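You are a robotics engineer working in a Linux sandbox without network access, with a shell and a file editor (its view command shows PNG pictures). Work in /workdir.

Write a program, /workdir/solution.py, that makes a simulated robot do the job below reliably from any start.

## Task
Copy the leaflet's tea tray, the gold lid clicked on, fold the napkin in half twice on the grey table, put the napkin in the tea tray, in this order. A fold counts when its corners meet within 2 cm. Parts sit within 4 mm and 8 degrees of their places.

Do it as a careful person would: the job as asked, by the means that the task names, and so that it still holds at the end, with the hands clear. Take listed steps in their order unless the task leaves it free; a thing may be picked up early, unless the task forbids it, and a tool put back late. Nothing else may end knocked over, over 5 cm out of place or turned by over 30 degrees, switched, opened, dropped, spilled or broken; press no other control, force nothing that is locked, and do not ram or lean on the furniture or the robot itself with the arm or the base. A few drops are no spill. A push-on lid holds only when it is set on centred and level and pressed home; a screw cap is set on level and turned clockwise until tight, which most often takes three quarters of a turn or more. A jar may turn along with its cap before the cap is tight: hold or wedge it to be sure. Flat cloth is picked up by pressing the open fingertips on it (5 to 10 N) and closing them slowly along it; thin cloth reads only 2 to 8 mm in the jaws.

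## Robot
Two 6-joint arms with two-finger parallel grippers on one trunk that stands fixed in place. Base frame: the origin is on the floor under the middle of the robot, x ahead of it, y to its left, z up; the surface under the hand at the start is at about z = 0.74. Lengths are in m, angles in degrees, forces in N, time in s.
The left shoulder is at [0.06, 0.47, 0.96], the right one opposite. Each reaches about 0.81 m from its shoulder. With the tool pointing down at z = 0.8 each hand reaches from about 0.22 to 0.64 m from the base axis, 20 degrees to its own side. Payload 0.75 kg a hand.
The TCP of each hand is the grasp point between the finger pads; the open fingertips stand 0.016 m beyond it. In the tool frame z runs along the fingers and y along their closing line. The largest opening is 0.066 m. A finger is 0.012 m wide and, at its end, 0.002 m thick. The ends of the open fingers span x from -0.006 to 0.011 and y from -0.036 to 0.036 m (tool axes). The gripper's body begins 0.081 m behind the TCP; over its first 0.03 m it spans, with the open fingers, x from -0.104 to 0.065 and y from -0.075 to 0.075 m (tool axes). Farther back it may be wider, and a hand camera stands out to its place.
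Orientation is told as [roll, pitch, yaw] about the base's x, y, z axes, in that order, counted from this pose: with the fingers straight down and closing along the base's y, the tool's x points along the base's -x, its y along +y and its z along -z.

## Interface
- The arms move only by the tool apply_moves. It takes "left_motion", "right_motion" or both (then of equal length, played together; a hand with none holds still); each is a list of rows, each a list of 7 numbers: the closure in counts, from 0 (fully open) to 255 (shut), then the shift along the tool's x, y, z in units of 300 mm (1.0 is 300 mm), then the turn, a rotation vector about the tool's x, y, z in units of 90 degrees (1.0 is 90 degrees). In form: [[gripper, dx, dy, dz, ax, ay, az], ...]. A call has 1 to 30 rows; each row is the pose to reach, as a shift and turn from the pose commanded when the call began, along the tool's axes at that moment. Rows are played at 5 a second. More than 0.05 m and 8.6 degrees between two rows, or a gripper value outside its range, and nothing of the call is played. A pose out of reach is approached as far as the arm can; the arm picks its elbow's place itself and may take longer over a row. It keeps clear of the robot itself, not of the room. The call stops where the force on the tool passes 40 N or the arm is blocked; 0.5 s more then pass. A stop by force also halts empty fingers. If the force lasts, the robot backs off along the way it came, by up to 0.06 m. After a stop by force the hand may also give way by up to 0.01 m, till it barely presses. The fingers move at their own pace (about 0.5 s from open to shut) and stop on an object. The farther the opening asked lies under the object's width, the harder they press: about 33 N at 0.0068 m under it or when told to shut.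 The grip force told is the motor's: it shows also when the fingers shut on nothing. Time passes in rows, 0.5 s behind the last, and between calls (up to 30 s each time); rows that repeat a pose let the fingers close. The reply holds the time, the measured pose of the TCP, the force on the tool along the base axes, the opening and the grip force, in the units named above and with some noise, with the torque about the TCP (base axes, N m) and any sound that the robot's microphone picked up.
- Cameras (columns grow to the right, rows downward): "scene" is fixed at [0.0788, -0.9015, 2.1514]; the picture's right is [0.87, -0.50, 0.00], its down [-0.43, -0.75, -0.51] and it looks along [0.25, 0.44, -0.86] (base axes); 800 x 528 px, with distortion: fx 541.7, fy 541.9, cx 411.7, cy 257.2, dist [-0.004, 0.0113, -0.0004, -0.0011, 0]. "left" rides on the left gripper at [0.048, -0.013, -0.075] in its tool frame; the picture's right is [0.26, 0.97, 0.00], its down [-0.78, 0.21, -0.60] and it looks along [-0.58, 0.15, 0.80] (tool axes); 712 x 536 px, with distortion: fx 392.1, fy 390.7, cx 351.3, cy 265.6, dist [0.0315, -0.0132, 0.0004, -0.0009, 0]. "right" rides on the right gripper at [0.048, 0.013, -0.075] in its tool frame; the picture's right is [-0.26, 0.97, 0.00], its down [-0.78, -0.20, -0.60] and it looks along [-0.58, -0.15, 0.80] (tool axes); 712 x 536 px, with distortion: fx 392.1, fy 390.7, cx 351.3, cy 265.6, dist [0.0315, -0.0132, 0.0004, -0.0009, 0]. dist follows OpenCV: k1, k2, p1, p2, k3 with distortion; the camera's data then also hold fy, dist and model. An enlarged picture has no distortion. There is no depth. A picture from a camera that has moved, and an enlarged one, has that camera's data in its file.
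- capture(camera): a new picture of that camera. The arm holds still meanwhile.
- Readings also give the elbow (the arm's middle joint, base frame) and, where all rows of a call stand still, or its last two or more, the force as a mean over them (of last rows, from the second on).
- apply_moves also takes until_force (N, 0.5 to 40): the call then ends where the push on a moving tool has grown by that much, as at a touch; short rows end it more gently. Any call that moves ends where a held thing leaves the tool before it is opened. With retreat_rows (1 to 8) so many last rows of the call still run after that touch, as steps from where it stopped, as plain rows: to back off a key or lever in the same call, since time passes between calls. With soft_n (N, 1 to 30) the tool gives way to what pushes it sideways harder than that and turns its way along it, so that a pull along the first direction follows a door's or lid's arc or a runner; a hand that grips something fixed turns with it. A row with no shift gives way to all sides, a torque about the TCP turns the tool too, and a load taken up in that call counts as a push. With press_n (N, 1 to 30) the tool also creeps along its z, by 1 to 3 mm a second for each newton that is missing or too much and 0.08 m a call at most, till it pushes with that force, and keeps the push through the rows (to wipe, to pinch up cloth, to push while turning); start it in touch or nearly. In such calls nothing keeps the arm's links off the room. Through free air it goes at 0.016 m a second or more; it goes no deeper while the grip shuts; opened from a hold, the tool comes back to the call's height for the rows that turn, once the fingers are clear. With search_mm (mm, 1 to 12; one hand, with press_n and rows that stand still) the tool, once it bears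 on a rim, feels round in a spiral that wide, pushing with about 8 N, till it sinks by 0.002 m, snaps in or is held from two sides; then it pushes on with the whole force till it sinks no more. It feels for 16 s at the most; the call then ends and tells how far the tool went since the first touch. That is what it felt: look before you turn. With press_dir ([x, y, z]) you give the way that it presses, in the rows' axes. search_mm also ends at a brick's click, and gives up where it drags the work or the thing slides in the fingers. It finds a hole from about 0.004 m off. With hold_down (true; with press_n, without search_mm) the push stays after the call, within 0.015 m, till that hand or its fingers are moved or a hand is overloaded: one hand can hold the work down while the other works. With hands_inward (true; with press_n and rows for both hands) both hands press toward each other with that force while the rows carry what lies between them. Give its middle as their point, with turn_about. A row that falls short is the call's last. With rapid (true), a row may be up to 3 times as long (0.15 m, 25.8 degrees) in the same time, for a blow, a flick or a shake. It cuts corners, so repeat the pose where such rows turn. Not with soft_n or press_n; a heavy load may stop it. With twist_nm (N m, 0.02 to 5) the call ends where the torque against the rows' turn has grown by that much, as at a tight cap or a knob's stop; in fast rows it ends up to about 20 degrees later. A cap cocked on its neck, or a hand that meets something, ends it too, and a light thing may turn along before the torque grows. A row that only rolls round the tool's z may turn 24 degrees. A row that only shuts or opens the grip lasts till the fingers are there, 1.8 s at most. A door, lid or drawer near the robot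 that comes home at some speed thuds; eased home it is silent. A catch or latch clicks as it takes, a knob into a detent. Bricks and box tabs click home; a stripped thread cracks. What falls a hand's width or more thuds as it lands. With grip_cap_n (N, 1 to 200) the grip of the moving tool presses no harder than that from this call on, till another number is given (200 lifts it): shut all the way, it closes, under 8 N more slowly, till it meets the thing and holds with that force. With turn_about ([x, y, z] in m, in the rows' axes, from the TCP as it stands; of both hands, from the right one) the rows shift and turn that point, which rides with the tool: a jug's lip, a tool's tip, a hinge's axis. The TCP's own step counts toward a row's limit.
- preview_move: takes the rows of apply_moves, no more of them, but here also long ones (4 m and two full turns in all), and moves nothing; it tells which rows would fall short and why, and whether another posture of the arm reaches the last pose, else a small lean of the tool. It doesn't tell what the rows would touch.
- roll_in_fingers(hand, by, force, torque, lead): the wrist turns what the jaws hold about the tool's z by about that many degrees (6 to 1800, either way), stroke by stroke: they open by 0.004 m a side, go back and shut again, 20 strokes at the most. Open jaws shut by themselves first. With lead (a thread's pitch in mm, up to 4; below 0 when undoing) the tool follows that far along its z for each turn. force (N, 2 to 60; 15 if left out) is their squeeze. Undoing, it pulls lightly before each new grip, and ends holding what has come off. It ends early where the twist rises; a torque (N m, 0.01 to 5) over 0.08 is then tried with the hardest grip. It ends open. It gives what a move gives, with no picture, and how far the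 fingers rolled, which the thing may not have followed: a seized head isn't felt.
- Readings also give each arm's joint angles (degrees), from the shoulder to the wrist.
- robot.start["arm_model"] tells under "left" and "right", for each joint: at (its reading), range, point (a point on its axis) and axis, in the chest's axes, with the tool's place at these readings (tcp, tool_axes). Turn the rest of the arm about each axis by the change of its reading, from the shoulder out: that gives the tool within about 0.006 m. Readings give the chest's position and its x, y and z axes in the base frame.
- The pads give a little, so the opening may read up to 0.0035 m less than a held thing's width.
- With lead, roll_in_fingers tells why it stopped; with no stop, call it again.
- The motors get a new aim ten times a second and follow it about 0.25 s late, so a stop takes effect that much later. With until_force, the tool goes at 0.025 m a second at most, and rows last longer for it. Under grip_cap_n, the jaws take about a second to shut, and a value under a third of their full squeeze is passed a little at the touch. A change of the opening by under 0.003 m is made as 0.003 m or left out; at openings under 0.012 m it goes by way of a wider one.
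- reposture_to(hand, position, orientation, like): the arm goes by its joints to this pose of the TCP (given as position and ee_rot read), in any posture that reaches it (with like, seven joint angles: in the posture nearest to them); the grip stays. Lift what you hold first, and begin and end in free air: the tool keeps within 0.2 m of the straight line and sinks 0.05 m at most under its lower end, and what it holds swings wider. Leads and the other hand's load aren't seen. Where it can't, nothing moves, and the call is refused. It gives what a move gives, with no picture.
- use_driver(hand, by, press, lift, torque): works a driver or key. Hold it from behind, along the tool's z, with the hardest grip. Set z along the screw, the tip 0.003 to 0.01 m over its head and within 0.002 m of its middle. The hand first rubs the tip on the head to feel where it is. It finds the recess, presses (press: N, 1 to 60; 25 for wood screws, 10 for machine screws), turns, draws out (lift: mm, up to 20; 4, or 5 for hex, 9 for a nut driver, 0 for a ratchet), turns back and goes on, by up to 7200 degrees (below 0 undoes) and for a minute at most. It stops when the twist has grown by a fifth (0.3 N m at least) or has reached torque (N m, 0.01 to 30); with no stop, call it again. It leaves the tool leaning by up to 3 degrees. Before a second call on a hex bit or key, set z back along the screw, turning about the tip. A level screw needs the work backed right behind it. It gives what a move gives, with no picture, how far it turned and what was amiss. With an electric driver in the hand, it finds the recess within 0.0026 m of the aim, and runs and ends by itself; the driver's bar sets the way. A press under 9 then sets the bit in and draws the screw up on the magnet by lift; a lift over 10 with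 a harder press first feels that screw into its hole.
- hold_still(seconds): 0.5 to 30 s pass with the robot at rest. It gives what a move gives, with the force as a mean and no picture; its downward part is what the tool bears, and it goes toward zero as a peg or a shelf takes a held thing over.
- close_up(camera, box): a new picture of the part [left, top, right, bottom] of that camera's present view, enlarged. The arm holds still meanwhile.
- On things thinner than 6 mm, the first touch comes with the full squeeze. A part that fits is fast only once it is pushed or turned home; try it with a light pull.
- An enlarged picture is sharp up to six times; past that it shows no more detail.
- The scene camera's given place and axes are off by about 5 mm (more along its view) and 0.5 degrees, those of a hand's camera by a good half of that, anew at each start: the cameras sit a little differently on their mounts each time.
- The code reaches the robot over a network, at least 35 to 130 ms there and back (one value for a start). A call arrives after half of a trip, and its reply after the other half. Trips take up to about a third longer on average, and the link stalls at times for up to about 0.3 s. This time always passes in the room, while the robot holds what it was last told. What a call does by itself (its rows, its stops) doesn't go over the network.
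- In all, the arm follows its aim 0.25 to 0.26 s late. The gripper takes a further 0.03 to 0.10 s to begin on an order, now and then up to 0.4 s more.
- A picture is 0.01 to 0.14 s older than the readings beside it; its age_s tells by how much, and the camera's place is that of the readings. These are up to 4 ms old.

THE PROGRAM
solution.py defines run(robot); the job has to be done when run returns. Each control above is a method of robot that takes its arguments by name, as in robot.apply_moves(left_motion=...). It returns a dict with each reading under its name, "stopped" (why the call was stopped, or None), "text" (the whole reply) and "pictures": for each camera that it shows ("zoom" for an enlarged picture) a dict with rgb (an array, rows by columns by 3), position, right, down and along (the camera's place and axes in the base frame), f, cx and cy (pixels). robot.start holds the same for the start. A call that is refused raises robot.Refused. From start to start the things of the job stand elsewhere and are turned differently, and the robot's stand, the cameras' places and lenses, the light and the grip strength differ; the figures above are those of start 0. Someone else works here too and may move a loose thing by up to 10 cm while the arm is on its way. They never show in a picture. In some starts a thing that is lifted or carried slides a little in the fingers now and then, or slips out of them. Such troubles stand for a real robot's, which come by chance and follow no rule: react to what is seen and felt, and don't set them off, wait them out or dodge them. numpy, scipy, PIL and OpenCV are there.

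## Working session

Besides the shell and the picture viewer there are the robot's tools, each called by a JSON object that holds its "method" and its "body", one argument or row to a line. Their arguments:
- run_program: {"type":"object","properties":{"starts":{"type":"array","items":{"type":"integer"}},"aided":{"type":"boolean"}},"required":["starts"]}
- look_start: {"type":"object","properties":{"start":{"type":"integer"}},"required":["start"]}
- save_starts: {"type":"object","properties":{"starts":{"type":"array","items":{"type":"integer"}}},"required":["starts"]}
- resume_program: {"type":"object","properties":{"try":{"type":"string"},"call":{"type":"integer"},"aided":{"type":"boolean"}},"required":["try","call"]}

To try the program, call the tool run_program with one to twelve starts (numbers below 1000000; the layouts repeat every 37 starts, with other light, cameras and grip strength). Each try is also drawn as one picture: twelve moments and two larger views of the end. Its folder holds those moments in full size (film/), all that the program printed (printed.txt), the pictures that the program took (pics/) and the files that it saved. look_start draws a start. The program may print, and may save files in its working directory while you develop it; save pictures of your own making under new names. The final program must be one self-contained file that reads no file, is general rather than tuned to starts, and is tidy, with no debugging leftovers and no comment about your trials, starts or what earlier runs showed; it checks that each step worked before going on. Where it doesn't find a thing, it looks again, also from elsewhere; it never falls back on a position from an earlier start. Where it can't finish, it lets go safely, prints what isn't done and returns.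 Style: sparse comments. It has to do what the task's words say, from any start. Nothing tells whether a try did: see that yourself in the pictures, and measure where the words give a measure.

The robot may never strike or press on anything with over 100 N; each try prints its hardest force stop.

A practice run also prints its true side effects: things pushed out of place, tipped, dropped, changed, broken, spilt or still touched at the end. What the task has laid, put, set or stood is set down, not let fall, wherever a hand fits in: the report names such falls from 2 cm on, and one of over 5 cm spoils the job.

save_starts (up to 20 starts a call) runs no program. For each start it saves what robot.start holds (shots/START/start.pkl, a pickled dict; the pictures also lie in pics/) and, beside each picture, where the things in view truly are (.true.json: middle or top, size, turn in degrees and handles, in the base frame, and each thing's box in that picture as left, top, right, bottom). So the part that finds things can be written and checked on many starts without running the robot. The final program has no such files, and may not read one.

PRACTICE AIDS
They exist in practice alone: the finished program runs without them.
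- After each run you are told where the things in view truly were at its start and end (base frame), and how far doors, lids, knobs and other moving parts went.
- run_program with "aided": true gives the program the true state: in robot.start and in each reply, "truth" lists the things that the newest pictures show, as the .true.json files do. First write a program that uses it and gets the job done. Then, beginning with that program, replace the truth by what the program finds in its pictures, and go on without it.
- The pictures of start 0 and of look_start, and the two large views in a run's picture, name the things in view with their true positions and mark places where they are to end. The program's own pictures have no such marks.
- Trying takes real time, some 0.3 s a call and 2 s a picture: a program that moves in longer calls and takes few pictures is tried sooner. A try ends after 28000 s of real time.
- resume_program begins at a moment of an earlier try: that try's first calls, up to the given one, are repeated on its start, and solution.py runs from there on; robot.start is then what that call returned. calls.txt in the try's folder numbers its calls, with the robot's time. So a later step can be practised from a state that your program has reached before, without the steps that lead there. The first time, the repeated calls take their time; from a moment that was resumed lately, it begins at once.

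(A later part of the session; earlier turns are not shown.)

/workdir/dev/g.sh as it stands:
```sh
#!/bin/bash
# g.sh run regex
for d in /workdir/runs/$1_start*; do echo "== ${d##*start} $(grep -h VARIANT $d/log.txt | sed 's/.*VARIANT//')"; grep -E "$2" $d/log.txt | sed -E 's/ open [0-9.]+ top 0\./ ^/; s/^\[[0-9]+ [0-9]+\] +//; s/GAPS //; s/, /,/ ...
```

{"method": "run_program", "body": {
  "starts": [12,49,86,123,160,197,234,271,308,345,382,419],
  "aided": true
}}

```text
start 12: the program ran to its end; ended at 209 s after 104 calls; force stops 0; side effects: none; picture: runs/045_start12/film.png
truly, at the start (base frame, m): small tea cup middle [0.302, 0.528, 0.767], turned -171.0 degrees; small tea cup middle [0.642, 0.343, 0.767], turned 64.0 degrees; honey pot middle [0.728, 0.306, 0.777], turned -121.0 degrees; honey pot lid middle [0.284, 0.393, 0.754], turned 155.0 degrees; tea caddy middle [0.428, 0.483, 0.773], turned 168.0 degrees; tea strainer middle [0.464, 0.576, 0.754], turned -94.0 degrees; caddy lid middle [0.5, 0.399, 0.748], turned -68.0 degrees; napkin middle [0.458, 0.088, 0.74], its own corners [[0.283, 0.267, 0.741], [0.283, -0.077, 0.741], [0.624, -0.084, 0.741], [0.625, 0.26, 0.741]], 100% lying open; grey table top [0.585, 0.06, 0.74], turned -90.0 degrees; tea tray top [0.396, -0.285, 0.746], turned -90.0 degrees; tea tray middle [0.44, -0.285, 0.749], turned -90.0 degrees
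truly, at the end (base frame, m): small tea cup middle [0.302, 0.528, 0.767], turned -171.0 degrees; small tea cup middle [0.642, 0.343, 0.767], turned 64.0 degrees; honey pot middle [0.728, 0.306, 0.777], turned -121.0 degrees; honey pot lid middle [0.284, 0.393, 0.754], turned 155.0 degrees; tea caddy middle [0.428, 0.483, 0.773], turned 168.0 degrees; tea strainer middle [0.464, 0.576, 0.754], turned -94.0 degrees; caddy lid middle [0.5, 0.399, 0.748], turned -68.0 degrees; napkin middle [0.395, -0.317, 0.752], its own corners [[0.497, -0.257, 0.747], [0.475, -0.251, 0.749], [0.475, -0.232, 0.747], [0.476, -0.242, 0.747]], 27% lying open; grey table top [0.585, 0.06, 0.74], turned -90.0 degrees; tea tray top [0.396, -0.285, 0.746], turned -90.0 degrees; tea tray middle [0.44, -0.285, 0.749], turned -90.0 degrees; tea tray leaflet middle [0.783, -0.22, 0.873], turned -79.0 degrees

start 49: the program ran to its end; ended at 210 s after 105 calls; force stops 0; side effects: none; picture: runs/045_start49/film.png
truly, at the start (base frame, m): small tea cup middle [0.302, 0.528, 0.767], turned -171.0 degrees; small tea cup middle [0.642, 0.343, 0.767], turned 64.0 degrees; honey pot middle [0.728, 0.306, 0.777], turned -121.0 degrees; honey pot lid middle [0.284, 0.393, 0.754], turned 155.0 degrees; tea caddy middle [0.428, 0.483, 0.773], turned 168.0 degrees; tea strainer middle [0.464, 0.576, 0.754], turned -94.0 degrees; caddy lid middle [0.5, 0.399, 0.748], turned -68.0 degrees; napkin middle [0.458, 0.088, 0.74], its own corners [[0.283, 0.267, 0.741], [0.283, -0.077, 0.741], [0.624, -0.084, 0.741], [0.625, 0.26, 0.741]], 100% lying open; grey table top [0.585, 0.06, 0.74], turned -90.0 degrees; tea tray top [0.396, -0.285, 0.746], turned -90.0 degrees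; tea tray middle [0.44, -0.285, 0.749], turned -90.0 degrees
truly, at the end (base frame, m): small tea cup middle [0.302, 0.528, 0.767], turned -171.0 degrees; small tea cup middle [0.642, 0.343, 0.767], turned 64.0 degrees; honey pot middle [0.728, 0.306, 0.777], turned -121.0 degrees; honey pot lid middle [0.284, 0.393, 0.754], turned 155.0 degrees; tea caddy middle [0.428, 0.483, 0.773], turned 168.0 degrees; tea strainer middle [0.464, 0.576, 0.754], turned -94.0 degrees; caddy lid middle [0.5, 0.399, 0.748], turned -68.0 degrees; napkin middle [0.385, -0.325, 0.755], its own corners [[0.479, -0.271, 0.747], [0.467, -0.244, 0.748], [0.465, -0.227, 0.747], [0.454, -0.267, 0.747]], 27% lying open; grey table top [0.585, 0.06, 0.74], turned -90.0 degrees; tea tray top [0.396, -0.285, 0.746], turned -90.0 degrees; tea tray middle [0.44, -0.285, 0.749], turned -90.0 degrees; tea tray leaflet middle [0.783, -0.22, 0.873], turned -79.0 degrees

start 86: the program ran to its end; ended at 214 s after 103 calls; force stops 0; side effects: none; picture: runs/045_start86/film.png
truly, at the start (base frame, m): small tea cup middle [0.302, 0.528, 0.767], turned -171.0 degrees; small tea cup middle [0.642, 0.343, 0.767], turned 64.0 degrees; honey pot middle [0.728, 0.306, 0.777], turned -121.0 degrees; honey pot lid middle [0.284, 0.393, 0.754], turned 155.0 degrees; tea caddy middle [0.428, 0.484, 0.773], turned 168.0 degrees; tea strainer middle [0.464, 0.576, 0.754], turned -94.0 degrees; caddy lid middle [0.5, 0.4, 0.748], turned -68.0 degrees; napkin middle [0.458, 0.088, 0.74], its own corners [[0.283, 0.267, 0.741], [0.283, -0.076, 0.741], [0.624, -0.083, 0.741], [0.624, 0.26, 0.741]], 100% lying open; grey table top [0.585, 0.06, 0.74], turned -90.0 degrees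; tea tray top [0.397, -0.285, 0.746], turned -90.0 degrees; tea tray middle [0.44, -0.285, 0.749], turned -90.0 degrees
truly, at the end (base frame, m): small tea cup middle [0.302, 0.528, 0.767], turned -171.0 degrees; small tea cup middle [0.642, 0.343, 0.767], turned 64.0 degrees; honey pot middle [0.728, 0.306, 0.777], turned -121.0 degrees; honey pot lid middle [0.284, 0.393, 0.754], turned 155.0 degrees; tea caddy middle [0.428, 0.484, 0.773], turned 168.0 degrees; tea strainer middle [0.464, 0.576, 0.754], turned -94.0 degrees; caddy lid middle [0.5, 0.4, 0.748], turned -68.0 degrees; napkin middle [0.399, -0.317, 0.751], its own corners [[0.495, -0.256, 0.747], [0.491, -0.252, 0.749], [0.489, -0.24, 0.747], [0.476, -0.242, 0.747]], 27% lying open; grey table top [0.585, 0.06, 0.74], turned -90.0 degrees; tea tray top [0.396, -0.286, 0.746], turned -90.0 degrees; tea tray middle [0.44, -0.286, 0.749], turned -90.0 degrees; tea tray leaflet middle [0.783, -0.22, 0.873], turned -79.0 degrees

start 123: the program ran to its end; ended at 224 s after 109 calls; force stops 0; side effects: none; picture: runs/045_start123/film.png
truly, at the start (base frame, m): small tea cup middle [0.302, 0.528, 0.767], turned -171.0 degrees; small tea cup middle [0.642, 0.343, 0.767], turned 64.0 degrees; honey pot middle [0.728, 0.306, 0.777], turned -121.0 degrees; honey pot lid middle [0.284, 0.393, 0.754], turned 155.0 degrees; tea caddy middle [0.428, 0.483, 0.773], turned 168.0 degrees; tea strainer middle [0.464, 0.576, 0.754], turned -94.0 degrees; caddy lid middle [0.5, 0.399, 0.748], turned -68.0 degrees; napkin middle [0.458, 0.088, 0.74], its own corners [[0.283, 0.267, 0.741], [0.283, -0.077, 0.741], [0.624, -0.084, 0.741], [0.625, 0.26, 0.741]], 100% lying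 open; grey table top [0.585, 0.06, 0.74], turned -90.0 degrees; tea tray top [0.396, -0.285, 0.746], turned -90.0 degrees; tea tray middle [0.44, -0.285, 0.749], turned -90.0 degrees
truly, at the end (base frame, m): small tea cup middle [0.302, 0.528, 0.767], turned -171.0 degrees; small tea cup middle [0.642, 0.343, 0.767], turned 64.0 degrees; honey pot middle [0.728, 0.306, 0.777], turned -121.0 degrees; honey pot lid middle [0.284, 0.393, 0.754], turned 155.0 degrees; tea caddy middle [0.428, 0.483, 0.773], turned 168.0 degrees; tea strainer middle [0.464, 0.576, 0.754], turned -94.0 degrees; caddy lid middle [0.5, 0.399, 0.748], turned -68.0 degrees; napkin middle [0.383, -0.281, 0.753], its own corners [[0.516, -0.264, 0.768], [0.5, -0.265, 0.755], [0.392, -0.147, 0.747], [0.33, -0.143, 0.752]], 35% lying open; grey table top [0.585, 0.06, 0.74], turned -90.0 degrees; tea tray top [0.396, -0.285, 0.746], turned -90.0 degrees; tea tray middle [0.44, -0.285, 0.749], turned -90.0 degrees; tea tray leaflet middle [0.783, -0.22, 0.873], turned -79.0 degrees

start 160: the program ran to its end; ended at 214 s after 107 calls; force stops 0; side effects: none; picture: runs/045_start160/film.png
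truly, at the start (base frame, m): small tea cup middle [0.302, 0.528, 0.767], turned -171.0 degrees; small tea cup middle [0.642, 0.343, 0.767], turned 64.0 degrees; honey pot middle [0.728, 0.306, 0.777], turned -121.0 degrees; honey pot lid middle [0.284, 0.393, 0.754], turned 155.0 degrees; tea caddy middle [0.428, 0.484, 0.773], turned 168.0 degrees; tea strainer middle [0.464, 0.576, 0.754], turned -94.0 degrees; caddy lid middle [0.5, 0.4, 0.748], turned -68.0 degrees; napkin middle [0.458, 0.088, 0.74], its own corners [[0.283, 0.267, 0.741], [0.283, -0.076, 0.741], [0.624, -0.083, 0.741], [0.624, 0.26, 0.741]], 100% lying open; grey table top [0.585, 0.06, 0.74], turned -90.0 degrees; tea tray top [0.397, -0.285, 0.746], turned -90.0 degrees; tea tray middle [0.44, -0.285, 0.749], turned -90.0 degrees
truly, at the end (base frame, m): small tea cup middle [0.302, 0.528, 0.767], turned -171.0 degrees; small tea cup middle [0.642, 0.343, 0.767], turned 64.0 degrees; honey pot middle [0.728, 0.306, 0.777], turned -121.0 degrees; honey pot lid middle [0.284, 0.393, 0.754], turned 155.0 degrees; tea caddy middle [0.428, 0.484, 0.773], turned 168.0 degrees; tea strainer middle [0.464, 0.576, 0.754], turned -94.0 degrees; caddy lid middle [0.5, 0.4, 0.748], turned -68.0 degrees; napkin middle [0.39, -0.321, 0.752], its own corners [[0.477, -0.239, 0.747], [0.462, -0.248, 0.75], [0.463, -0.23, 0.748], [0.453, -0.232, 0.747]], 26% lying open; grey table top [0.585, 0.06, 0.74], turned -90.0 degrees; tea tray top [0.396, -0.285, 0.746], turned -90.0 degrees; tea tray middle [0.44, -0.285, 0.749], turned -90.0 degrees; tea tray leaflet middle [0.783, -0.22, 0.873], turned -79.0 degrees

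start 197: the program ran to its end; ended at 215 s after 108 calls; force stops 0; side effects: none; picture: runs/045_start197/film.png
truly, at the start (base frame, m): small tea cup middle [0.302, 0.528, 0.767], turned -171.0 degrees; small tea cup middle [0.642, 0.343, 0.767], turned 64.0 degrees; honey pot middle [0.728, 0.306, 0.777], turned -121.0 degrees; honey pot lid middle [0.284, 0.393, 0.754], turned 155.0 degrees; tea caddy middle [0.428, 0.484, 0.773], turned 168.0 degrees; tea strainer middle [0.464, 0.576, 0.754], turned -94.0 degrees; caddy lid middle [0.5, 0.4, 0.748], turned -68.0 degrees; napkin middle [0.458, 0.088, 0.74], its own corners [[0.283, 0.267, 0.741], [0.283, -0.076, 0.741], [0.624, -0.083, 0.741], [0.624, 0.26, 0.741]], 100% lying open; grey table top [0.585, 0.06, 0.74], turned -90.0 degrees; tea tray top [0.397, -0.285, 0.746], turned -90.0 degrees; tea tray middle [0.44, -0.285, 0.749], turned -90.0 degrees
truly, at the end (base frame, m): small tea cup middle [0.302, 0.528, 0.767], turned -171.0 degrees; small tea cup middle [0.642, 0.343, 0.767], turned 64.0 degrees; honey pot middle [0.728, 0.306, 0.777], turned -121.0 degrees; honey pot lid middle [0.284, 0.393, 0.754], turned 155.0 degrees; tea caddy middle [0.428, 0.484, 0.773], turned 168.0 degrees; tea strainer middle [0.464, 0.576, 0.754], turned -94.0 degrees; caddy lid middle [0.5, 0.4, 0.748], turned -68.0 degrees; napkin middle [0.372, -0.291, 0.754], its own corners [[0.509, -0.239, 0.764], [0.483, -0.248, 0.748], [0.262, -0.181, 0.744], [0.305, -0.16, 0.747]], 36% lying open; grey table top [0.585, 0.06, 0.74], turned -90.0 degrees; tea tray top [0.397, -0.285, 0.746], turned -90.0 degrees; tea tray middle [0.44, -0.285, 0.749], turned -90.0 degrees; tea tray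 leaflet middle [0.783, -0.22, 0.873], turned -79.0 degrees

start 234: the program ran to its end; ended at 206 s after 106 calls; force stops 0; side effects: none; picture: runs/045_start234/film.png
truly, at the start (base frame, m): small tea cup middle [0.302, 0.528, 0.767], turned -171.0 degrees; small tea cup middle [0.642, 0.343, 0.767], turned 64.0 degrees; honey pot middle [0.728, 0.306, 0.777], turned -121.0 degrees; honey pot lid middle [0.284, 0.393, 0.754], turned 155.0 degrees; tea caddy middle [0.428, 0.483, 0.773], turned 168.0 degrees; tea strainer middle [0.464, 0.576, 0.754], turned -94.0 degrees; caddy lid middle [0.5, 0.399, 0.748], turned -68.0 degrees; napkin middle [0.458, 0.088, 0.74], its own corners [[0.283, 0.267, 0.741], [0.283, -0.077, 0.741], [0.624, -0.084, 0.741], [0.625, 0.26, 0.741]], 100% lying open; grey table top [0.585, 0.06, 0.74], turned -90.0 degrees; tea tray top [0.396, -0.285, 0.746], turned -90.0 degrees; tea tray middle [0.44, -0.285, 0.749], turned -90.0 degrees
truly, at the end (base frame, m): small tea cup middle [0.302, 0.528, 0.767], turned -171.0 degrees; small tea cup middle [0.642, 0.343, 0.767], turned 64.0 degrees; honey pot middle [0.728, 0.306, 0.777], turned -121.0 degrees; honey pot lid middle [0.284, 0.393, 0.754], turned 155.0 degrees; tea caddy middle [0.428, 0.483, 0.773], turned 168.0 degrees; caddy lid middle [0.5, 0.399, 0.748], turned -68.0 degrees; napkin middle [0.394, -0.307, 0.75], its own corners [[0.497, -0.236, 0.747], [0.474, -0.248, 0.75], [0.466, -0.222, 0.749], [0.477, -0.224, 0.748]], 28% lying open; grey table top [0.585, 0.06, 0.74], turned -90.0 degrees; tea tray top [0.396, -0.285, 0.746], turned -90.0 degrees; tea tray middle [0.44, -0.285, 0.749], turned -90.0 degrees; tea tray leaflet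 middle [0.783, -0.22, 0.873], turned -79.0 degrees

start 271: the program ran to its end; ended at 219 s after 110 calls; force stops 0; side effects: none; picture: runs/045_start271/film.png
truly, at the start (base frame, m): small tea cup middle [0.302, 0.528, 0.767], turned -171.0 degrees; small tea cup middle [0.642, 0.343, 0.767], turned 64.0 degrees; honey pot middle [0.728, 0.306, 0.777], turned -121.0 degrees; honey pot lid middle [0.284, 0.393, 0.754], turned 155.0 degrees; tea caddy middle [0.428, 0.483, 0.773], turned 168.0 degrees; tea strainer middle [0.464, 0.576, 0.754], turned -94.0 degrees; caddy lid middle [0.5, 0.399, 0.748], turned -68.0 degrees; napkin middle [0.458, 0.088, 0.74], its own corners [[0.283, 0.267, 0.741], [0.283, -0.077, 0.741], [0.624, -0.084, 0.741], [0.625, 0.26, 0.741]], 100% lying open; grey table top [0.585, 0.06, 0.74], turned -90.0 degrees; tea tray top [0.396, -0.285, 0.746], turned -90.0 degrees; tea tray middle [0.44, -0.285, 0.749], turned -90.0 degrees
truly, at the end (base frame, m): small tea cup middle [0.302, 0.528, 0.767], turned -171.0 degrees; small tea cup middle [0.642, 0.343, 0.767], turned 64.0 degrees; honey pot middle [0.728, 0.306, 0.777], turned -121.0 degrees; honey pot lid middle [0.284, 0.393, 0.754], turned 155.0 degrees; tea caddy middle [0.428, 0.483, 0.773], turned 168.0 degrees; tea strainer middle [0.464, 0.576, 0.754], turned -94.0 degrees; caddy lid middle [0.5, 0.399, 0.748], turned -68.0 degrees; napkin middle [0.39, -0.325, 0.752], its own corners [[0.483, -0.258, 0.747], [0.483, -0.254, 0.748], [0.479, -0.254, 0.747], [0.461, -0.25, 0.747]], 26% lying open; grey table top [0.585, 0.06, 0.74], turned -90.0 degrees; tea tray top [0.396, -0.285, 0.746], turned -90.0 degrees; tea tray middle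 [0.44, -0.285, 0.749], turned -90.0 degrees; tea tray leaflet middle [0.783, -0.22, 0.873], turned -79.0 degrees

start 308: the program ran to its end; ended at 214 s after 104 calls; force stops 0; side effects: none; picture: runs/045_start308/film.png
truly, at the start (base frame, m): small tea cup middle [0.302, 0.528, 0.767], turned -171.0 degrees; small tea cup middle [0.642, 0.343, 0.767], turned 64.0 degrees; honey pot middle [0.728, 0.306, 0.777], turned -121.0 degrees; tea caddy middle [0.428, 0.483, 0.773], turned 168.0 degrees; tea strainer middle [0.464, 0.576, 0.754], turned -94.0 degrees; caddy lid middle [0.5, 0.399, 0.748], turned -68.0 degrees; napkin middle [0.458, 0.088, 0.74], its own corners [[0.283, 0.267, 0.741], [0.283, -0.077, 0.741], [0.624, -0.084, 0.741], [0.625, 0.26, 0.741]], 100% lying open; grey table top [0.585, 0.06, 0.74], turned -90.0 degrees; tea tray top [0.396, -0.285, 0.746], turned -90.0 degrees
truly, at the end (base frame, m): small tea cup middle [0.302, 0.528, 0.767], turned -171.0 degrees; small tea cup middle [0.642, 0.343, 0.767], turned 64.0 degrees; honey pot middle [0.728, 0.306, 0.777], turned -121.0 degrees; honey pot lid middle [0.284, 0.393, 0.754], turned 155.0 degrees; tea caddy middle [0.428, 0.483, 0.773], turned 168.0 degrees; tea strainer middle [0.464, 0.576, 0.754], turned -94.0 degrees; caddy lid middle [0.5, 0.399, 0.748], turned -68.0 degrees; napkin middle [0.405, -0.326, 0.752], its own corners [[0.505, -0.266, 0.747], [0.482, -0.262, 0.75], [0.486, -0.251, 0.748], [0.505, -0.26, 0.749]], 26% lying open; grey table top [0.585, 0.06, 0.74], turned -90.0 degrees; tea tray top [0.396, -0.285, 0.746], turned -90.0 degrees; tea tray middle [0.44, -0.285, 0.749], turned -90.0 degrees; tea tray leaflet middle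 [0.783, -0.22, 0.873], turned -79.0 degrees

start 345: the program ran to its end; ended at 232 s after 111 calls; force stops 0; side effects: none; picture: runs/045_start345/film.png
truly, at the start (base frame, m): small tea cup middle [0.302, 0.528, 0.767], turned -171.0 degrees; small tea cup middle [0.642, 0.343, 0.767], turned 64.0 degrees; honey pot middle [0.728, 0.306, 0.777], turned -121.0 degrees; honey pot lid middle [0.284, 0.393, 0.754], turned 155.0 degrees; tea caddy middle [0.428, 0.483, 0.773], turned 168.0 degrees; tea strainer middle [0.464, 0.576, 0.754], turned -94.0 degrees; caddy lid middle [0.5, 0.399, 0.748], turned -68.0 degrees; napkin middle [0.458, 0.088, 0.74], its own corners [[0.283, 0.267, 0.741], [0.283, -0.077, 0.741], [0.624, -0.084, 0.741], [0.625, 0.26, 0.741]], 100% lying open; grey table top [0.585, 0.06, 0.74], turned -90.0 degrees; tea tray top [0.396, -0.285, 0.746], turned -90.0 degrees
truly, at the end (base frame, m): small tea cup middle [0.302, 0.528, 0.767], turned -171.0 degrees; small tea cup middle [0.642, 0.343, 0.767], turned 64.0 degrees; honey pot middle [0.728, 0.306, 0.777], turned -121.0 degrees; honey pot lid middle [0.284, 0.393, 0.754], turned 155.0 degrees; tea caddy middle [0.428, 0.483, 0.773], turned 168.0 degrees; tea strainer middle [0.464, 0.576, 0.754], turned -94.0 degrees; caddy lid middle [0.5, 0.399, 0.748], turned -68.0 degrees; napkin middle [0.393, -0.323, 0.752], its own corners [[0.495, -0.275, 0.747], [0.485, -0.248, 0.747], [0.474, -0.227, 0.747], [0.482, -0.281, 0.748]], 28% lying open; grey table top [0.585, 0.06, 0.74], turned -90.0 degrees; tea tray top [0.396, -0.285, 0.746], turned -90.0 degrees; tea tray middle [0.44, -0.285, 0.749], turned -90.0 degrees; tea tray leaflet middle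 [0.783, -0.22, 0.873], turned -79.0 degrees

start 382: the program ran to its end; ended at 201 s after 104 calls; force stops 0; side effects: none; picture: runs/045_start382/film.png
truly, at the start (base frame, m): small tea cup middle [0.302, 0.528, 0.767], turned -171.0 degrees; small tea cup middle [0.642, 0.343, 0.767], turned 64.0 degrees; honey pot middle [0.728, 0.306, 0.777], turned -121.0 degrees; honey pot lid middle [0.284, 0.393, 0.754], turned 155.0 degrees; tea caddy middle [0.428, 0.483, 0.773], turned 168.0 degrees; tea strainer middle [0.464, 0.576, 0.754], turned -94.0 degrees; caddy lid middle [0.5, 0.399, 0.748], turned -68.0 degrees; napkin middle [0.458, 0.088, 0.74], its own corners [[0.283, 0.267, 0.741], [0.283, -0.077, 0.741], [0.624, -0.084, 0.741], [0.625, 0.26, 0.741]], 100% lying open; grey table top [0.585, 0.06, 0.74], turned -90.0 degrees; tea tray top [0.396, -0.285, 0.746], turned -90.0 degrees; tea tray middle [0.44, -0.285, 0.749], turned -90.0 degrees
truly, at the end (base frame, m): small tea cup middle [0.302, 0.528, 0.767], turned -171.0 degrees; small tea cup middle [0.642, 0.343, 0.767], turned 64.0 degrees; honey pot middle [0.728, 0.306, 0.777], turned -121.0 degrees; honey pot lid middle [0.284, 0.393, 0.754], turned 155.0 degrees; tea caddy middle [0.428, 0.483, 0.773], turned 168.0 degrees; tea strainer middle [0.464, 0.576, 0.754], turned -94.0 degrees; caddy lid middle [0.5, 0.399, 0.748], turned -68.0 degrees; napkin middle [0.394, -0.324, 0.751], its own corners [[0.493, -0.261, 0.747], [0.486, -0.268, 0.749], [0.481, -0.246, 0.748], [0.472, -0.245, 0.747]], 27% lying open; grey table top [0.585, 0.06, 0.74], turned -90.0 degrees; tea tray top [0.396, -0.285, 0.746], turned -90.0 degrees; tea tray middle [0.44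, -0.285, 0.749], turned -90.0 degrees; tea tray leaflet middle [0.783, -0.22, 0.873], turned -79.0 degrees

start 419: the program ran to its end; ended at 214 s after 106 calls; force stops 0; side effects: none; picture: runs/045_start419/film.png
truly, at the start (base frame, m): small tea cup middle [0.302, 0.528, 0.767], turned -171.0 degrees; small tea cup middle [0.642, 0.343, 0.767], turned 64.0 degrees; honey pot middle [0.728, 0.306, 0.777], turned -121.0 degrees; honey pot lid middle [0.284, 0.393, 0.754], turned 155.0 degrees; tea caddy middle [0.428, 0.483, 0.773], turned 168.0 degrees; tea strainer middle [0.464, 0.576, 0.754], turned -94.0 degrees; caddy lid middle [0.5, 0.399, 0.748], turned -68.0 degrees; napkin middle [0.458, 0.088, 0.74], its own corners [[0.283, 0.267, 0.741], [0.283, -0.077, 0.741], [0.624, -0.084, 0.741], [0.625, 0.26, 0.741]], 100% lying open; grey table top [0.585, 0.06, 0.74], turned -90.0 degrees; tea tray top [0.396, -0.285, 0.746], turned -90.0 degrees; tea tray middle [0.44, -0.285, 0.749], turned -90.0 degrees
truly, at the end (base frame, m): small tea cup middle [0.302, 0.528, 0.767], turned -171.0 degrees; small tea cup middle [0.642, 0.343, 0.767], turned 64.0 degrees; honey pot middle [0.728, 0.306, 0.777], turned -121.0 degrees; honey pot lid middle [0.284, 0.393, 0.754], turned 155.0 degrees; tea caddy middle [0.428, 0.483, 0.773], turned 168.0 degrees; tea strainer middle [0.464, 0.576, 0.754], turned -94.0 degrees; caddy lid middle [0.5, 0.399, 0.748], turned -68.0 degrees; napkin middle [0.378, -0.275, 0.757], its own corners [[0.507, -0.245, 0.765], [0.491, -0.252, 0.749], [0.301, -0.141, 0.76], [0.342, -0.13, 0.766]], 35% lying open; grey table top [0.585, 0.06, 0.74], turned -90.0 degrees; tea tray top [0.396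, -0.285, 0.746], turned -90.0 degrees; tea tray middle [0.44, -0.285, 0.749], turned -90.0 degrees; tea tray leaflet middle [0.783, -0.22, 0.873], turned -79.0 degrees
```

```bash
cd /workdir; dev/g.sh 045 "1 laid|1 rubbed|FOLD 1|2 pinched|2 hang0|FOLD 2|SPREAD|3 pinched|3 lifted|3 turned|IN TRAY|inset|STOPPED" 140
```

```text
== 12  (9, 0, 5, 0)
1 laid [[4,-7,-1],[6,-6,0],[-12,-344,-1],[-10,-343,0]] ^769
1 rubbed [[4,-7,0],[5,-7,0],[-11,-343,0],[-10,-343,0]] ^766
FOLD 1 [[4,-7,0],[6,-6,0],[-13,-343,0],[-11,-342,0]] ^754
inset 11 11.8
2 pinched [[5,-5,0],[2,-3,0],[-15,-304,0],[-18,-302,0]] ^78
2 hang0 [[8,-1,-4],[0,0,-7],[8,-29,3],[0,-28,0]] ^946
FOLD 2 [[16,24,0],[6,0,-2],[20,18,2],[10,-6,0]] ^771
SPREAD 31
3 pinched [[16,26,0],[6,1,-1],[19,20,1],[9,-5,0]] ^778
3 lifted [[15,26,0],[13,2,-2],[12,19,2],[10,-5,0]] ^798
3 turned [[-22,19,0],[1,14,-2],[-16,14,2],[7,9,0]] ^809
IN TRAY [[-21,15,0],[0,19,-2],[-22,6,2],[-1,10,0]] ^776
SPREAD END 33
== 123  (9, 9, 5, 20)
1 laid [[2,-8,-1],[6,-7,0],[-11,-344,-1],[-7,-343,0]] ^767
1 rubbed [[3,-8,-1],[4,-7,0],[-10,-344,-1],[-9,-343,0]] ^757
FOLD 1 [[3,-8,-1],[4,-7,0],[-9,-344,-1],[-8,-343,0]] ^755
inset 11.8 11.4
2 pinched [[-1,-12,0],[2,-3,0],[-10,-301,0],[-7,-292,0]] ^77
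2 hang0 [[152,60,-34],[91,-22,-40],[10,-32,6],[-51,-114,0]] ^946
FOLD 2 [[-19,201,0],[44,123,-1],[3,14,1],[66,-64,0]] ^776
SPREAD 201
3 pinched [[-9,200,0],[59,128,-1],[3,15,1],[71,-57,0]] ^786
3 lifted [[-17,200,-1],[58,124,-1],[-6,21,1],[69,-55,1]] ^793
3 turned [[-189,68,-1],[-87,104,-1],[-21,2,1],[81,38,1]] ^795
IN TRAY [[-186,121,-16],[-108,118,-8],[-16,-1,-13],[62,-4,-5]] ^787
SPREAD END 222
== 160  (13, 9, 5, 0)
1 laid [[4,-8,-1],[6,-8,0],[-8,-344,-1],[-6,-344,0]] ^768
1 rubbed [[2,-11,-1],[6,-8,0],[-12,-344,-1],[-8,-341,0]] ^756
FOLD 1 [[3,-10,-1],[6,-8,0],[-12,-344,-1],[-9,-342,0]] ^756
inset 11 12.2
2 pinched [[3,-6,0],[6,-8,0],[-14,-300,0],[-11,-302,0]] ^767
2 hang0 [[14,-1,-5],[1,-2,-12],[8,-34,6],[-5,-35,-1]] ^951
FOLD 2 [[13,21,0],[5,-1,-1],[15,9,1],[7,-13,0]] ^773
SPREAD 24
3 pinched [[15,20,0],[9,-2,-2],[12,8,2],[6,-14,0]] ^777
3 lifted [[10,22,0],[15,2,-2],[1,8,2],[6,-12,0]] ^8
3 turned [[-22,11,0],[1,15,-2],[-10,0,2],[13,4,0]] ^803
IN TRAY [[-24,7,0],[1,18,-2],[-15,-9,3],[10,2,1]] ^783
SPREAD END 24
== 197  (18, 9, 5, 20)
1 laid [[5,-7,-1],[5,-7,0],[-1,-344,-1],[-1,-344,0]] ^769
1 rubbed [[3,-9,-1],[6,-8,0],[-12,-344,-1],[-9,-343,0]] ^756
FOLD 1 [[5,-9,-1],[6,-8,0],[-8,-344,-1],[-7,-343,0]] ^755
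inset 12.2 13
2 pinched [[0,-10,0],[3,-10,0],[-22,-306,0],[-19,-306,0]] ^766
2 hang0 [[148,35,-32],[149,-22,-45],[9,-63,13],[10,-120,0]] ^946
FOLD 2 [[-19,166,0],[45,185,-1],[-3,15,1],[61,34,0]] ^769
SPREAD 204
3 pinched [[3,165,0],[62,185,-1],[0,18,1],[59,38,0]] ^775
3 lifted [[-1,164,0],[56,188,-1],[0,25,1],[57,49,0]] ^791
3 turned [[-163,29,0],[-191,94,-1],[-31,6,1],[-59,71,0]] ^789
IN TRAY [[-204,79,-17],[-221,67,-4],[-26,-9,-16],[-43,-21,-3]] ^778
SPREAD END 254
== 234  (9, 0, 11, 20)
1 laid [[2,-8,-1],[5,-8,-1],[-10,-343,0],[-7,-343,0]] ^767
1 rubbed [[3,-8,-1],[6,-8,0],[-9,-343,-1],[-6,-343,0]] ^765
FOLD 1 [[3,-8,-1],[5,-9,0],[-10,-342,-1],[-8,-343,0]] ^755
inset 9.4 12.6
2 pinched [[4,-8,0],[4,-4,0],[-6,-306,0],[-6,-302,0]] ^763
2 hang0 [[10,-1,-5],[8,1,-9],[14,-30,3],[12,-28,-1]] ^946
FOLD 2 [[11,21,1],[5,9,0],[10,16,2],[4,4,1]] ^764
SPREAD 29
3 pinched [[12,20,1],[8,9,0],[7,16,2],[3,5,1]] ^765
3 lifted [[13,20,1],[14,6,-1],[2,18,3],[3,4,1]] ^787
3 turned [[-18,17,1],[-1,20,-1],[-22,1,3],[-5,4,1]] ^794
IN TRAY [[-20,12,1],[-8,26,-1],[-23,-12,3],[-11,2,1]] ^781
SPREAD END 34
== 271  (13, 0, 11, 0)
1 laid [[4,-7,0],[4,-7,0],[-17,-343,0],[-17,-343,0]] ^768
1 rubbed [[7,-7,0],[4,-7,0],[-18,-342,0],[-21,-342,0]] ^767
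FOLD 1 [[8,-7,0],[5,-7,0],[-21,-342,0],[-24,-342,0]] ^755
inset 9.8 11.4
call 64 STOPPED stopped in row 7 (left hand): the held thing left the tool; the commanded pose is now the measured one
2 pinched [[6,-4,0],[2,-1,0],[-27,-304,0],[-31,-301,0]] ^766
2 hang0 [[11,-3,-3],[3,0,-1],[16,-39,0],[8,-36,2]] ^95
FOLD 2 [[11,26,0],[-2,6,0],[22,-4,0],[9,-24,0]] ^777
SPREAD 31
3 pinched [[12,25,0],[1,6,0],[16,-5,0],[5,-24,0]] ^783
3 lifted [[11,25,0],[1,6,0],[15,-4,0],[5,-23,0]] ^809
3 turned [[-20,14,0],[-5,3,-1],[8,8,1],[23,-3,0]] ^809
IN TRAY [[-22,8,0],[-4,0,-1],[0,4,1],[18,-4,0]] ^778
SPREAD END 23
== 308  (18, 0, 11, 20)
1 laid [[4,-5,0],[5,-5,0],[-9,-343,0],[-8,-343,0]] ^771
1 rubbed [[6,-5,0],[4,-5,0],[-16,-341,0],[-18,-341,0]] ^767
FOLD 1 [[6,-6,0],[4,-5,0],[-11,-344,0],[-13,-343,0]] ^754
inset 10.6 13.8
2 pinched [[8,-2,0],[1,-1,0],[-14,-303,0],[-21,-302,0]] ^766
2 hang0 [[3,-1,-5],[8,11,-7],[10,-17,3],[15,-5,1]] ^951
FOLD 2 [[8,0,1],[4,6,0],[10,8,2],[6,14,1]] ^791
SPREAD 19
3 pinched [[9,1,1],[1,4,0],[14,11,2],[6,14,1]] ^784
3 lifted [[8,0,1],[4,5,0],[9,10,2],[5,15,1]] ^795
3 turned [[3,5,1],[1,10,-1],[-11,6,3],[-13,11,1]] ^804
IN TRAY [[0,6,2],[4,11,-2],[-23,4,3],[-19,9,-1]] ^775
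SPREAD END 24
== 345  (9, 9, 11, 0)
1 laid [[4,-8,-1],[7,-8,0],[-10,-343,-1],[-7,-343,0]] ^768
1 rubbed [[3,-9,-1],[6,-8,0],[-10,-344,-1],[-7,-343,0]] ^758
FOLD 1 [[3,-10,-1],[6,-8,0],[-12,-344,-1],[-9,-342,0]] ^754
inset 11.4 12.6
2 pinched [[0,-21,0],[2,-5,0],[5,-298,0],[7,-282,0]] ^768
2 hang0 [[14,-20,15],[13,15,-25],[1,-51,12],[0,-16,-28]] ^95
FOLD 2 [[-4,13,1],[21,16,0],[27,12,0],[52,15,-1]] ^77
SPREAD 55
3 pinched [[-3,13,1],[21,15,0],[31,11,0],[55,13,-1]] ^778
3 lifted [[-1,13,1],[21,14,0],[34,12,0],[56,13,-1]] ^8
3 turned [[-13,2,1],[-8,23,0],[-3,35,0],[2,56,-1]] ^806
IN TRAY [[-13,-6,1],[-11,21,0],[-10,27,0],[-8,54,-1]] ^778
SPREAD END 54
== 382  (13, 9, 11, 20)
1 laid [[6,-8,0],[6,-7,0],[-12,-344,0],[-12,-343,0]] ^769
1 rubbed [[-1,-15,0],[5,-14,-1],[-29,-343,1],[-23,-342,0]] ^764
FOLD 1 [[-2,-14,0],[6,-15,-1],[-33,-342,1],[-25,-343,0]] ^755
inset 8.6 11
2 pinched [[7,-2,-1],[7,-19,0],[-24,-282,-1],[-24,-299,0]] ^766
2 hang0 [[17,1,-7],[7,-4,-20],[5,-29,13],[-5,-34,0]] ^946
FOLD 2 [[13,21,0],[19,9,-1],[-3,-2,1],[3,-14,0]] ^77
SPREAD 28
3 pinched [[12,21,0],[20,7,-1],[-4,0,1],[4,-14,0]] ^773
3 lifted [[12,22,0],[19,7,-2],[-5,2,2],[2,-13,0]] ^809
3 turned [[-19,16,0],[-3,21,-2],[-3,-6,2],[13,-1,0]] ^826
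IN TRAY [[-21,16,0],[-5,22,-1],[-7,-7,2],[9,-1,1]] ^777
SPREAD END 27
== 419  (18, 9, 11, 0)
1 laid [[2,-7,-1],[7,-8,0],[-12,-343,-1],[-7,-344,0]] ^768
1 rubbed [[2,-9,-1],[7,-7,0],[-15,-344,-1],[-10,-342,0]] ^757
FOLD 1 [[3,-8,-1],[6,-6,0],[-13,-344,-1],[-10,-342,0]] ^755
inset 11.8 13
2 pinched [[-4,-14,0],[4,-8,0],[-17,-303,0],[-9,-297,0]] ^778
2 hang0 [[94,32,-31],[185,-28,-42],[4,-22,11],[95,-82,0]] ^948
FOLD 2 [[-53,148,-1],[-47,209,-1],[-3,21,1],[3,82,1]] ^775
SPREAD 235
3 pinched [[-34,151,0],[-35,211,-1],[1,20,1],[0,80,0]] ^776
3 lifted [[-40,151,0],[-40,210,-1],[0,21,1],[0,80,0]] ^792
3 turned [[-156,19,-1],[-209,48,-1],[-20,7,1],[-73,36,1]] ^798
IN TRAY [[-165,115,1],[-190,111,11],[-16,-7,-16],[-41,-11,-6]] ^788
SPREAD END 230
== 49  (13, 0, 5, 20)
1 laid [[2,-7,-1],[6,-7,0],[-10,-344,-1],[-6,-344,0]] ^768
1 rubbed [[4,-7,-1],[4,-7,0],[-7,-344,-1],[-7,-344,0]] ^767
FOLD 1 [[3,-7,-1],[4,-6,0],[-8,-344,-1],[-7,-343,0]] ^755
inset 13 13.4
2 pinched [[-1,-13,0],[3,-6,-1],[-4,-298,1],[0,-291,0]] ^78
2 hang0 [[3,-9,9],[-3,11,-16],[12,-82,10],[6,-62,-15]] ^951
FOLD 2 [[-2,23,1],[12,-5,-1],[27,17,1],[41,-11,-1]] ^777
SPREAD 42
3 pinched [[1,25,0],[11,-1,-1],[35,15,1],[45,-11,0]] ^786
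3 lifted [[2,23,0],[12,0,-1],[35,11,1],[45,-12,0]] ^811
3 turned [[-22,8,0],[4,13,-1],[-2,33,1],[24,38,0]] ^809
IN TRAY [[-25,4,0],[-2,17,-1],[-12,27,1],[11,40,0]] ^783
SPREAD END 46
== 86  (18, 0, 5, 0)
1 laid [[3,-8,-1],[6,-8,0],[-9,-344,-1],[-6,-344,0]] ^769
1 rubbed [[3,-8,-1],[6,-8,0],[-8,-343,-1],[-5,-343,0]] ^766
FOLD 1 [[3,-8,-1],[6,-8,0],[-9,-343,-1],[-6,-343,0]] ^756
inset 10.6 11.8
2 pinched [[1,-6,-1],[3,-6,0],[-12,-303,-1],[-10,-303,0]] ^778
2 hang0 [[12,-1,-4],[8,0,-14],[-2,-28,9],[-6,-27,-1]] ^95
FOLD 2 [[15,24,0],[9,6,0],[14,2,0],[8,-16,0]] ^774
SPREAD 28
3 pinched [[20,21,0],[10,5,-1],[15,-1,1],[5,-17,0]] ^784
3 lifted [[19,21,0],[11,3,-1],[11,1,1],[3,-17,0]] ^798
3 turned [[-17,21,0],[-1,12,-2],[0,8,2],[16,-1,0]] ^811
IN TRAY [[-19,14,0],[-2,12,-2],[-4,4,2],[13,2,0]] ^774
SPREAD END 23
```

```bash
cd /workdir; cat dev/pt.py | head -30; grep -n "FOLD 2\|2 laid\|2 hang\|2 raised\|2 pinched" runs/045_start160/log.txt | cut -c1-40; ls runs/045_start160/pics | tail -30 | tr '\n' ' '; python dev/pt.py dev/n089.jpg 4 480 - 045 12,160,234,308,86,271,382,49 "FOLD 2" 1 r
```

```text
import sys,pickle,re,subprocess
# pt.py out cols width crop RUN starts "from-tag" count [cams]: the pictures from the log line with that tag on
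out,cols,w,crop,run,starts,tag,count=sys.argv[1:9]; cams=sys.argv[9] if len(sys.argv)>9 else 'lrz'; spec=[]
for s in starts.split(','):
    n=[int(l[1:].split()[0]) for l in open(f'/workdir/runs/{run}_start{s}/log.txt') if re.search(tag,l)]
    if not n: continue
    L=pickle.load(open(f'/workdir/runs/{run}_start{s}/log.pkl','rb'))
    ns=[d['n'] for name,kw,d,l in L if name in('capture','close_up') and d.get('n',0)>=n[0] and any(c[0] in cams for c in d['pictures'])][:int(count)]
    spec.append(f'{run}_{s}:'+','.join(map(str,ns)))
subprocess.run(['python','/workdir/dev/pk.py',out,cols,w,crop]+spec)
18:[67 136] 2 pinched GAPS [[3, -6, 0], 
20:[70 139] 2 raised GAPS [[8, -1, 0], [
22:[72 143] 2 hang0 GAPS [[14, -1, -5], 
24:[75 153] 2 hang1 GAPS [[2, 15, -6], [
25:[77 156] 2 laid GAPS [[11, 20, 0], [6
27:[85 175] FOLD 2 GAPS [[13, 21, 0], [5
084_right.json 084_right.png 087_right.json 087_right.png 090_right.json 090_right.png 092_right.json 092_right.png 096_zoom.json 096_zoom.png 098_zoom.json 098_zoom.png 108_right.json 108_right.png 109_zoom.json 109_zoom.png 113_right.json 113_right.png 119_right.json 119_right.png 121_right.json 121_right.png 124_zoom.json 124_zoom.png 127_zoom.json 127_zoom.png 129_right.json 129_right.png 134_right.json 134_right.png 8
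```

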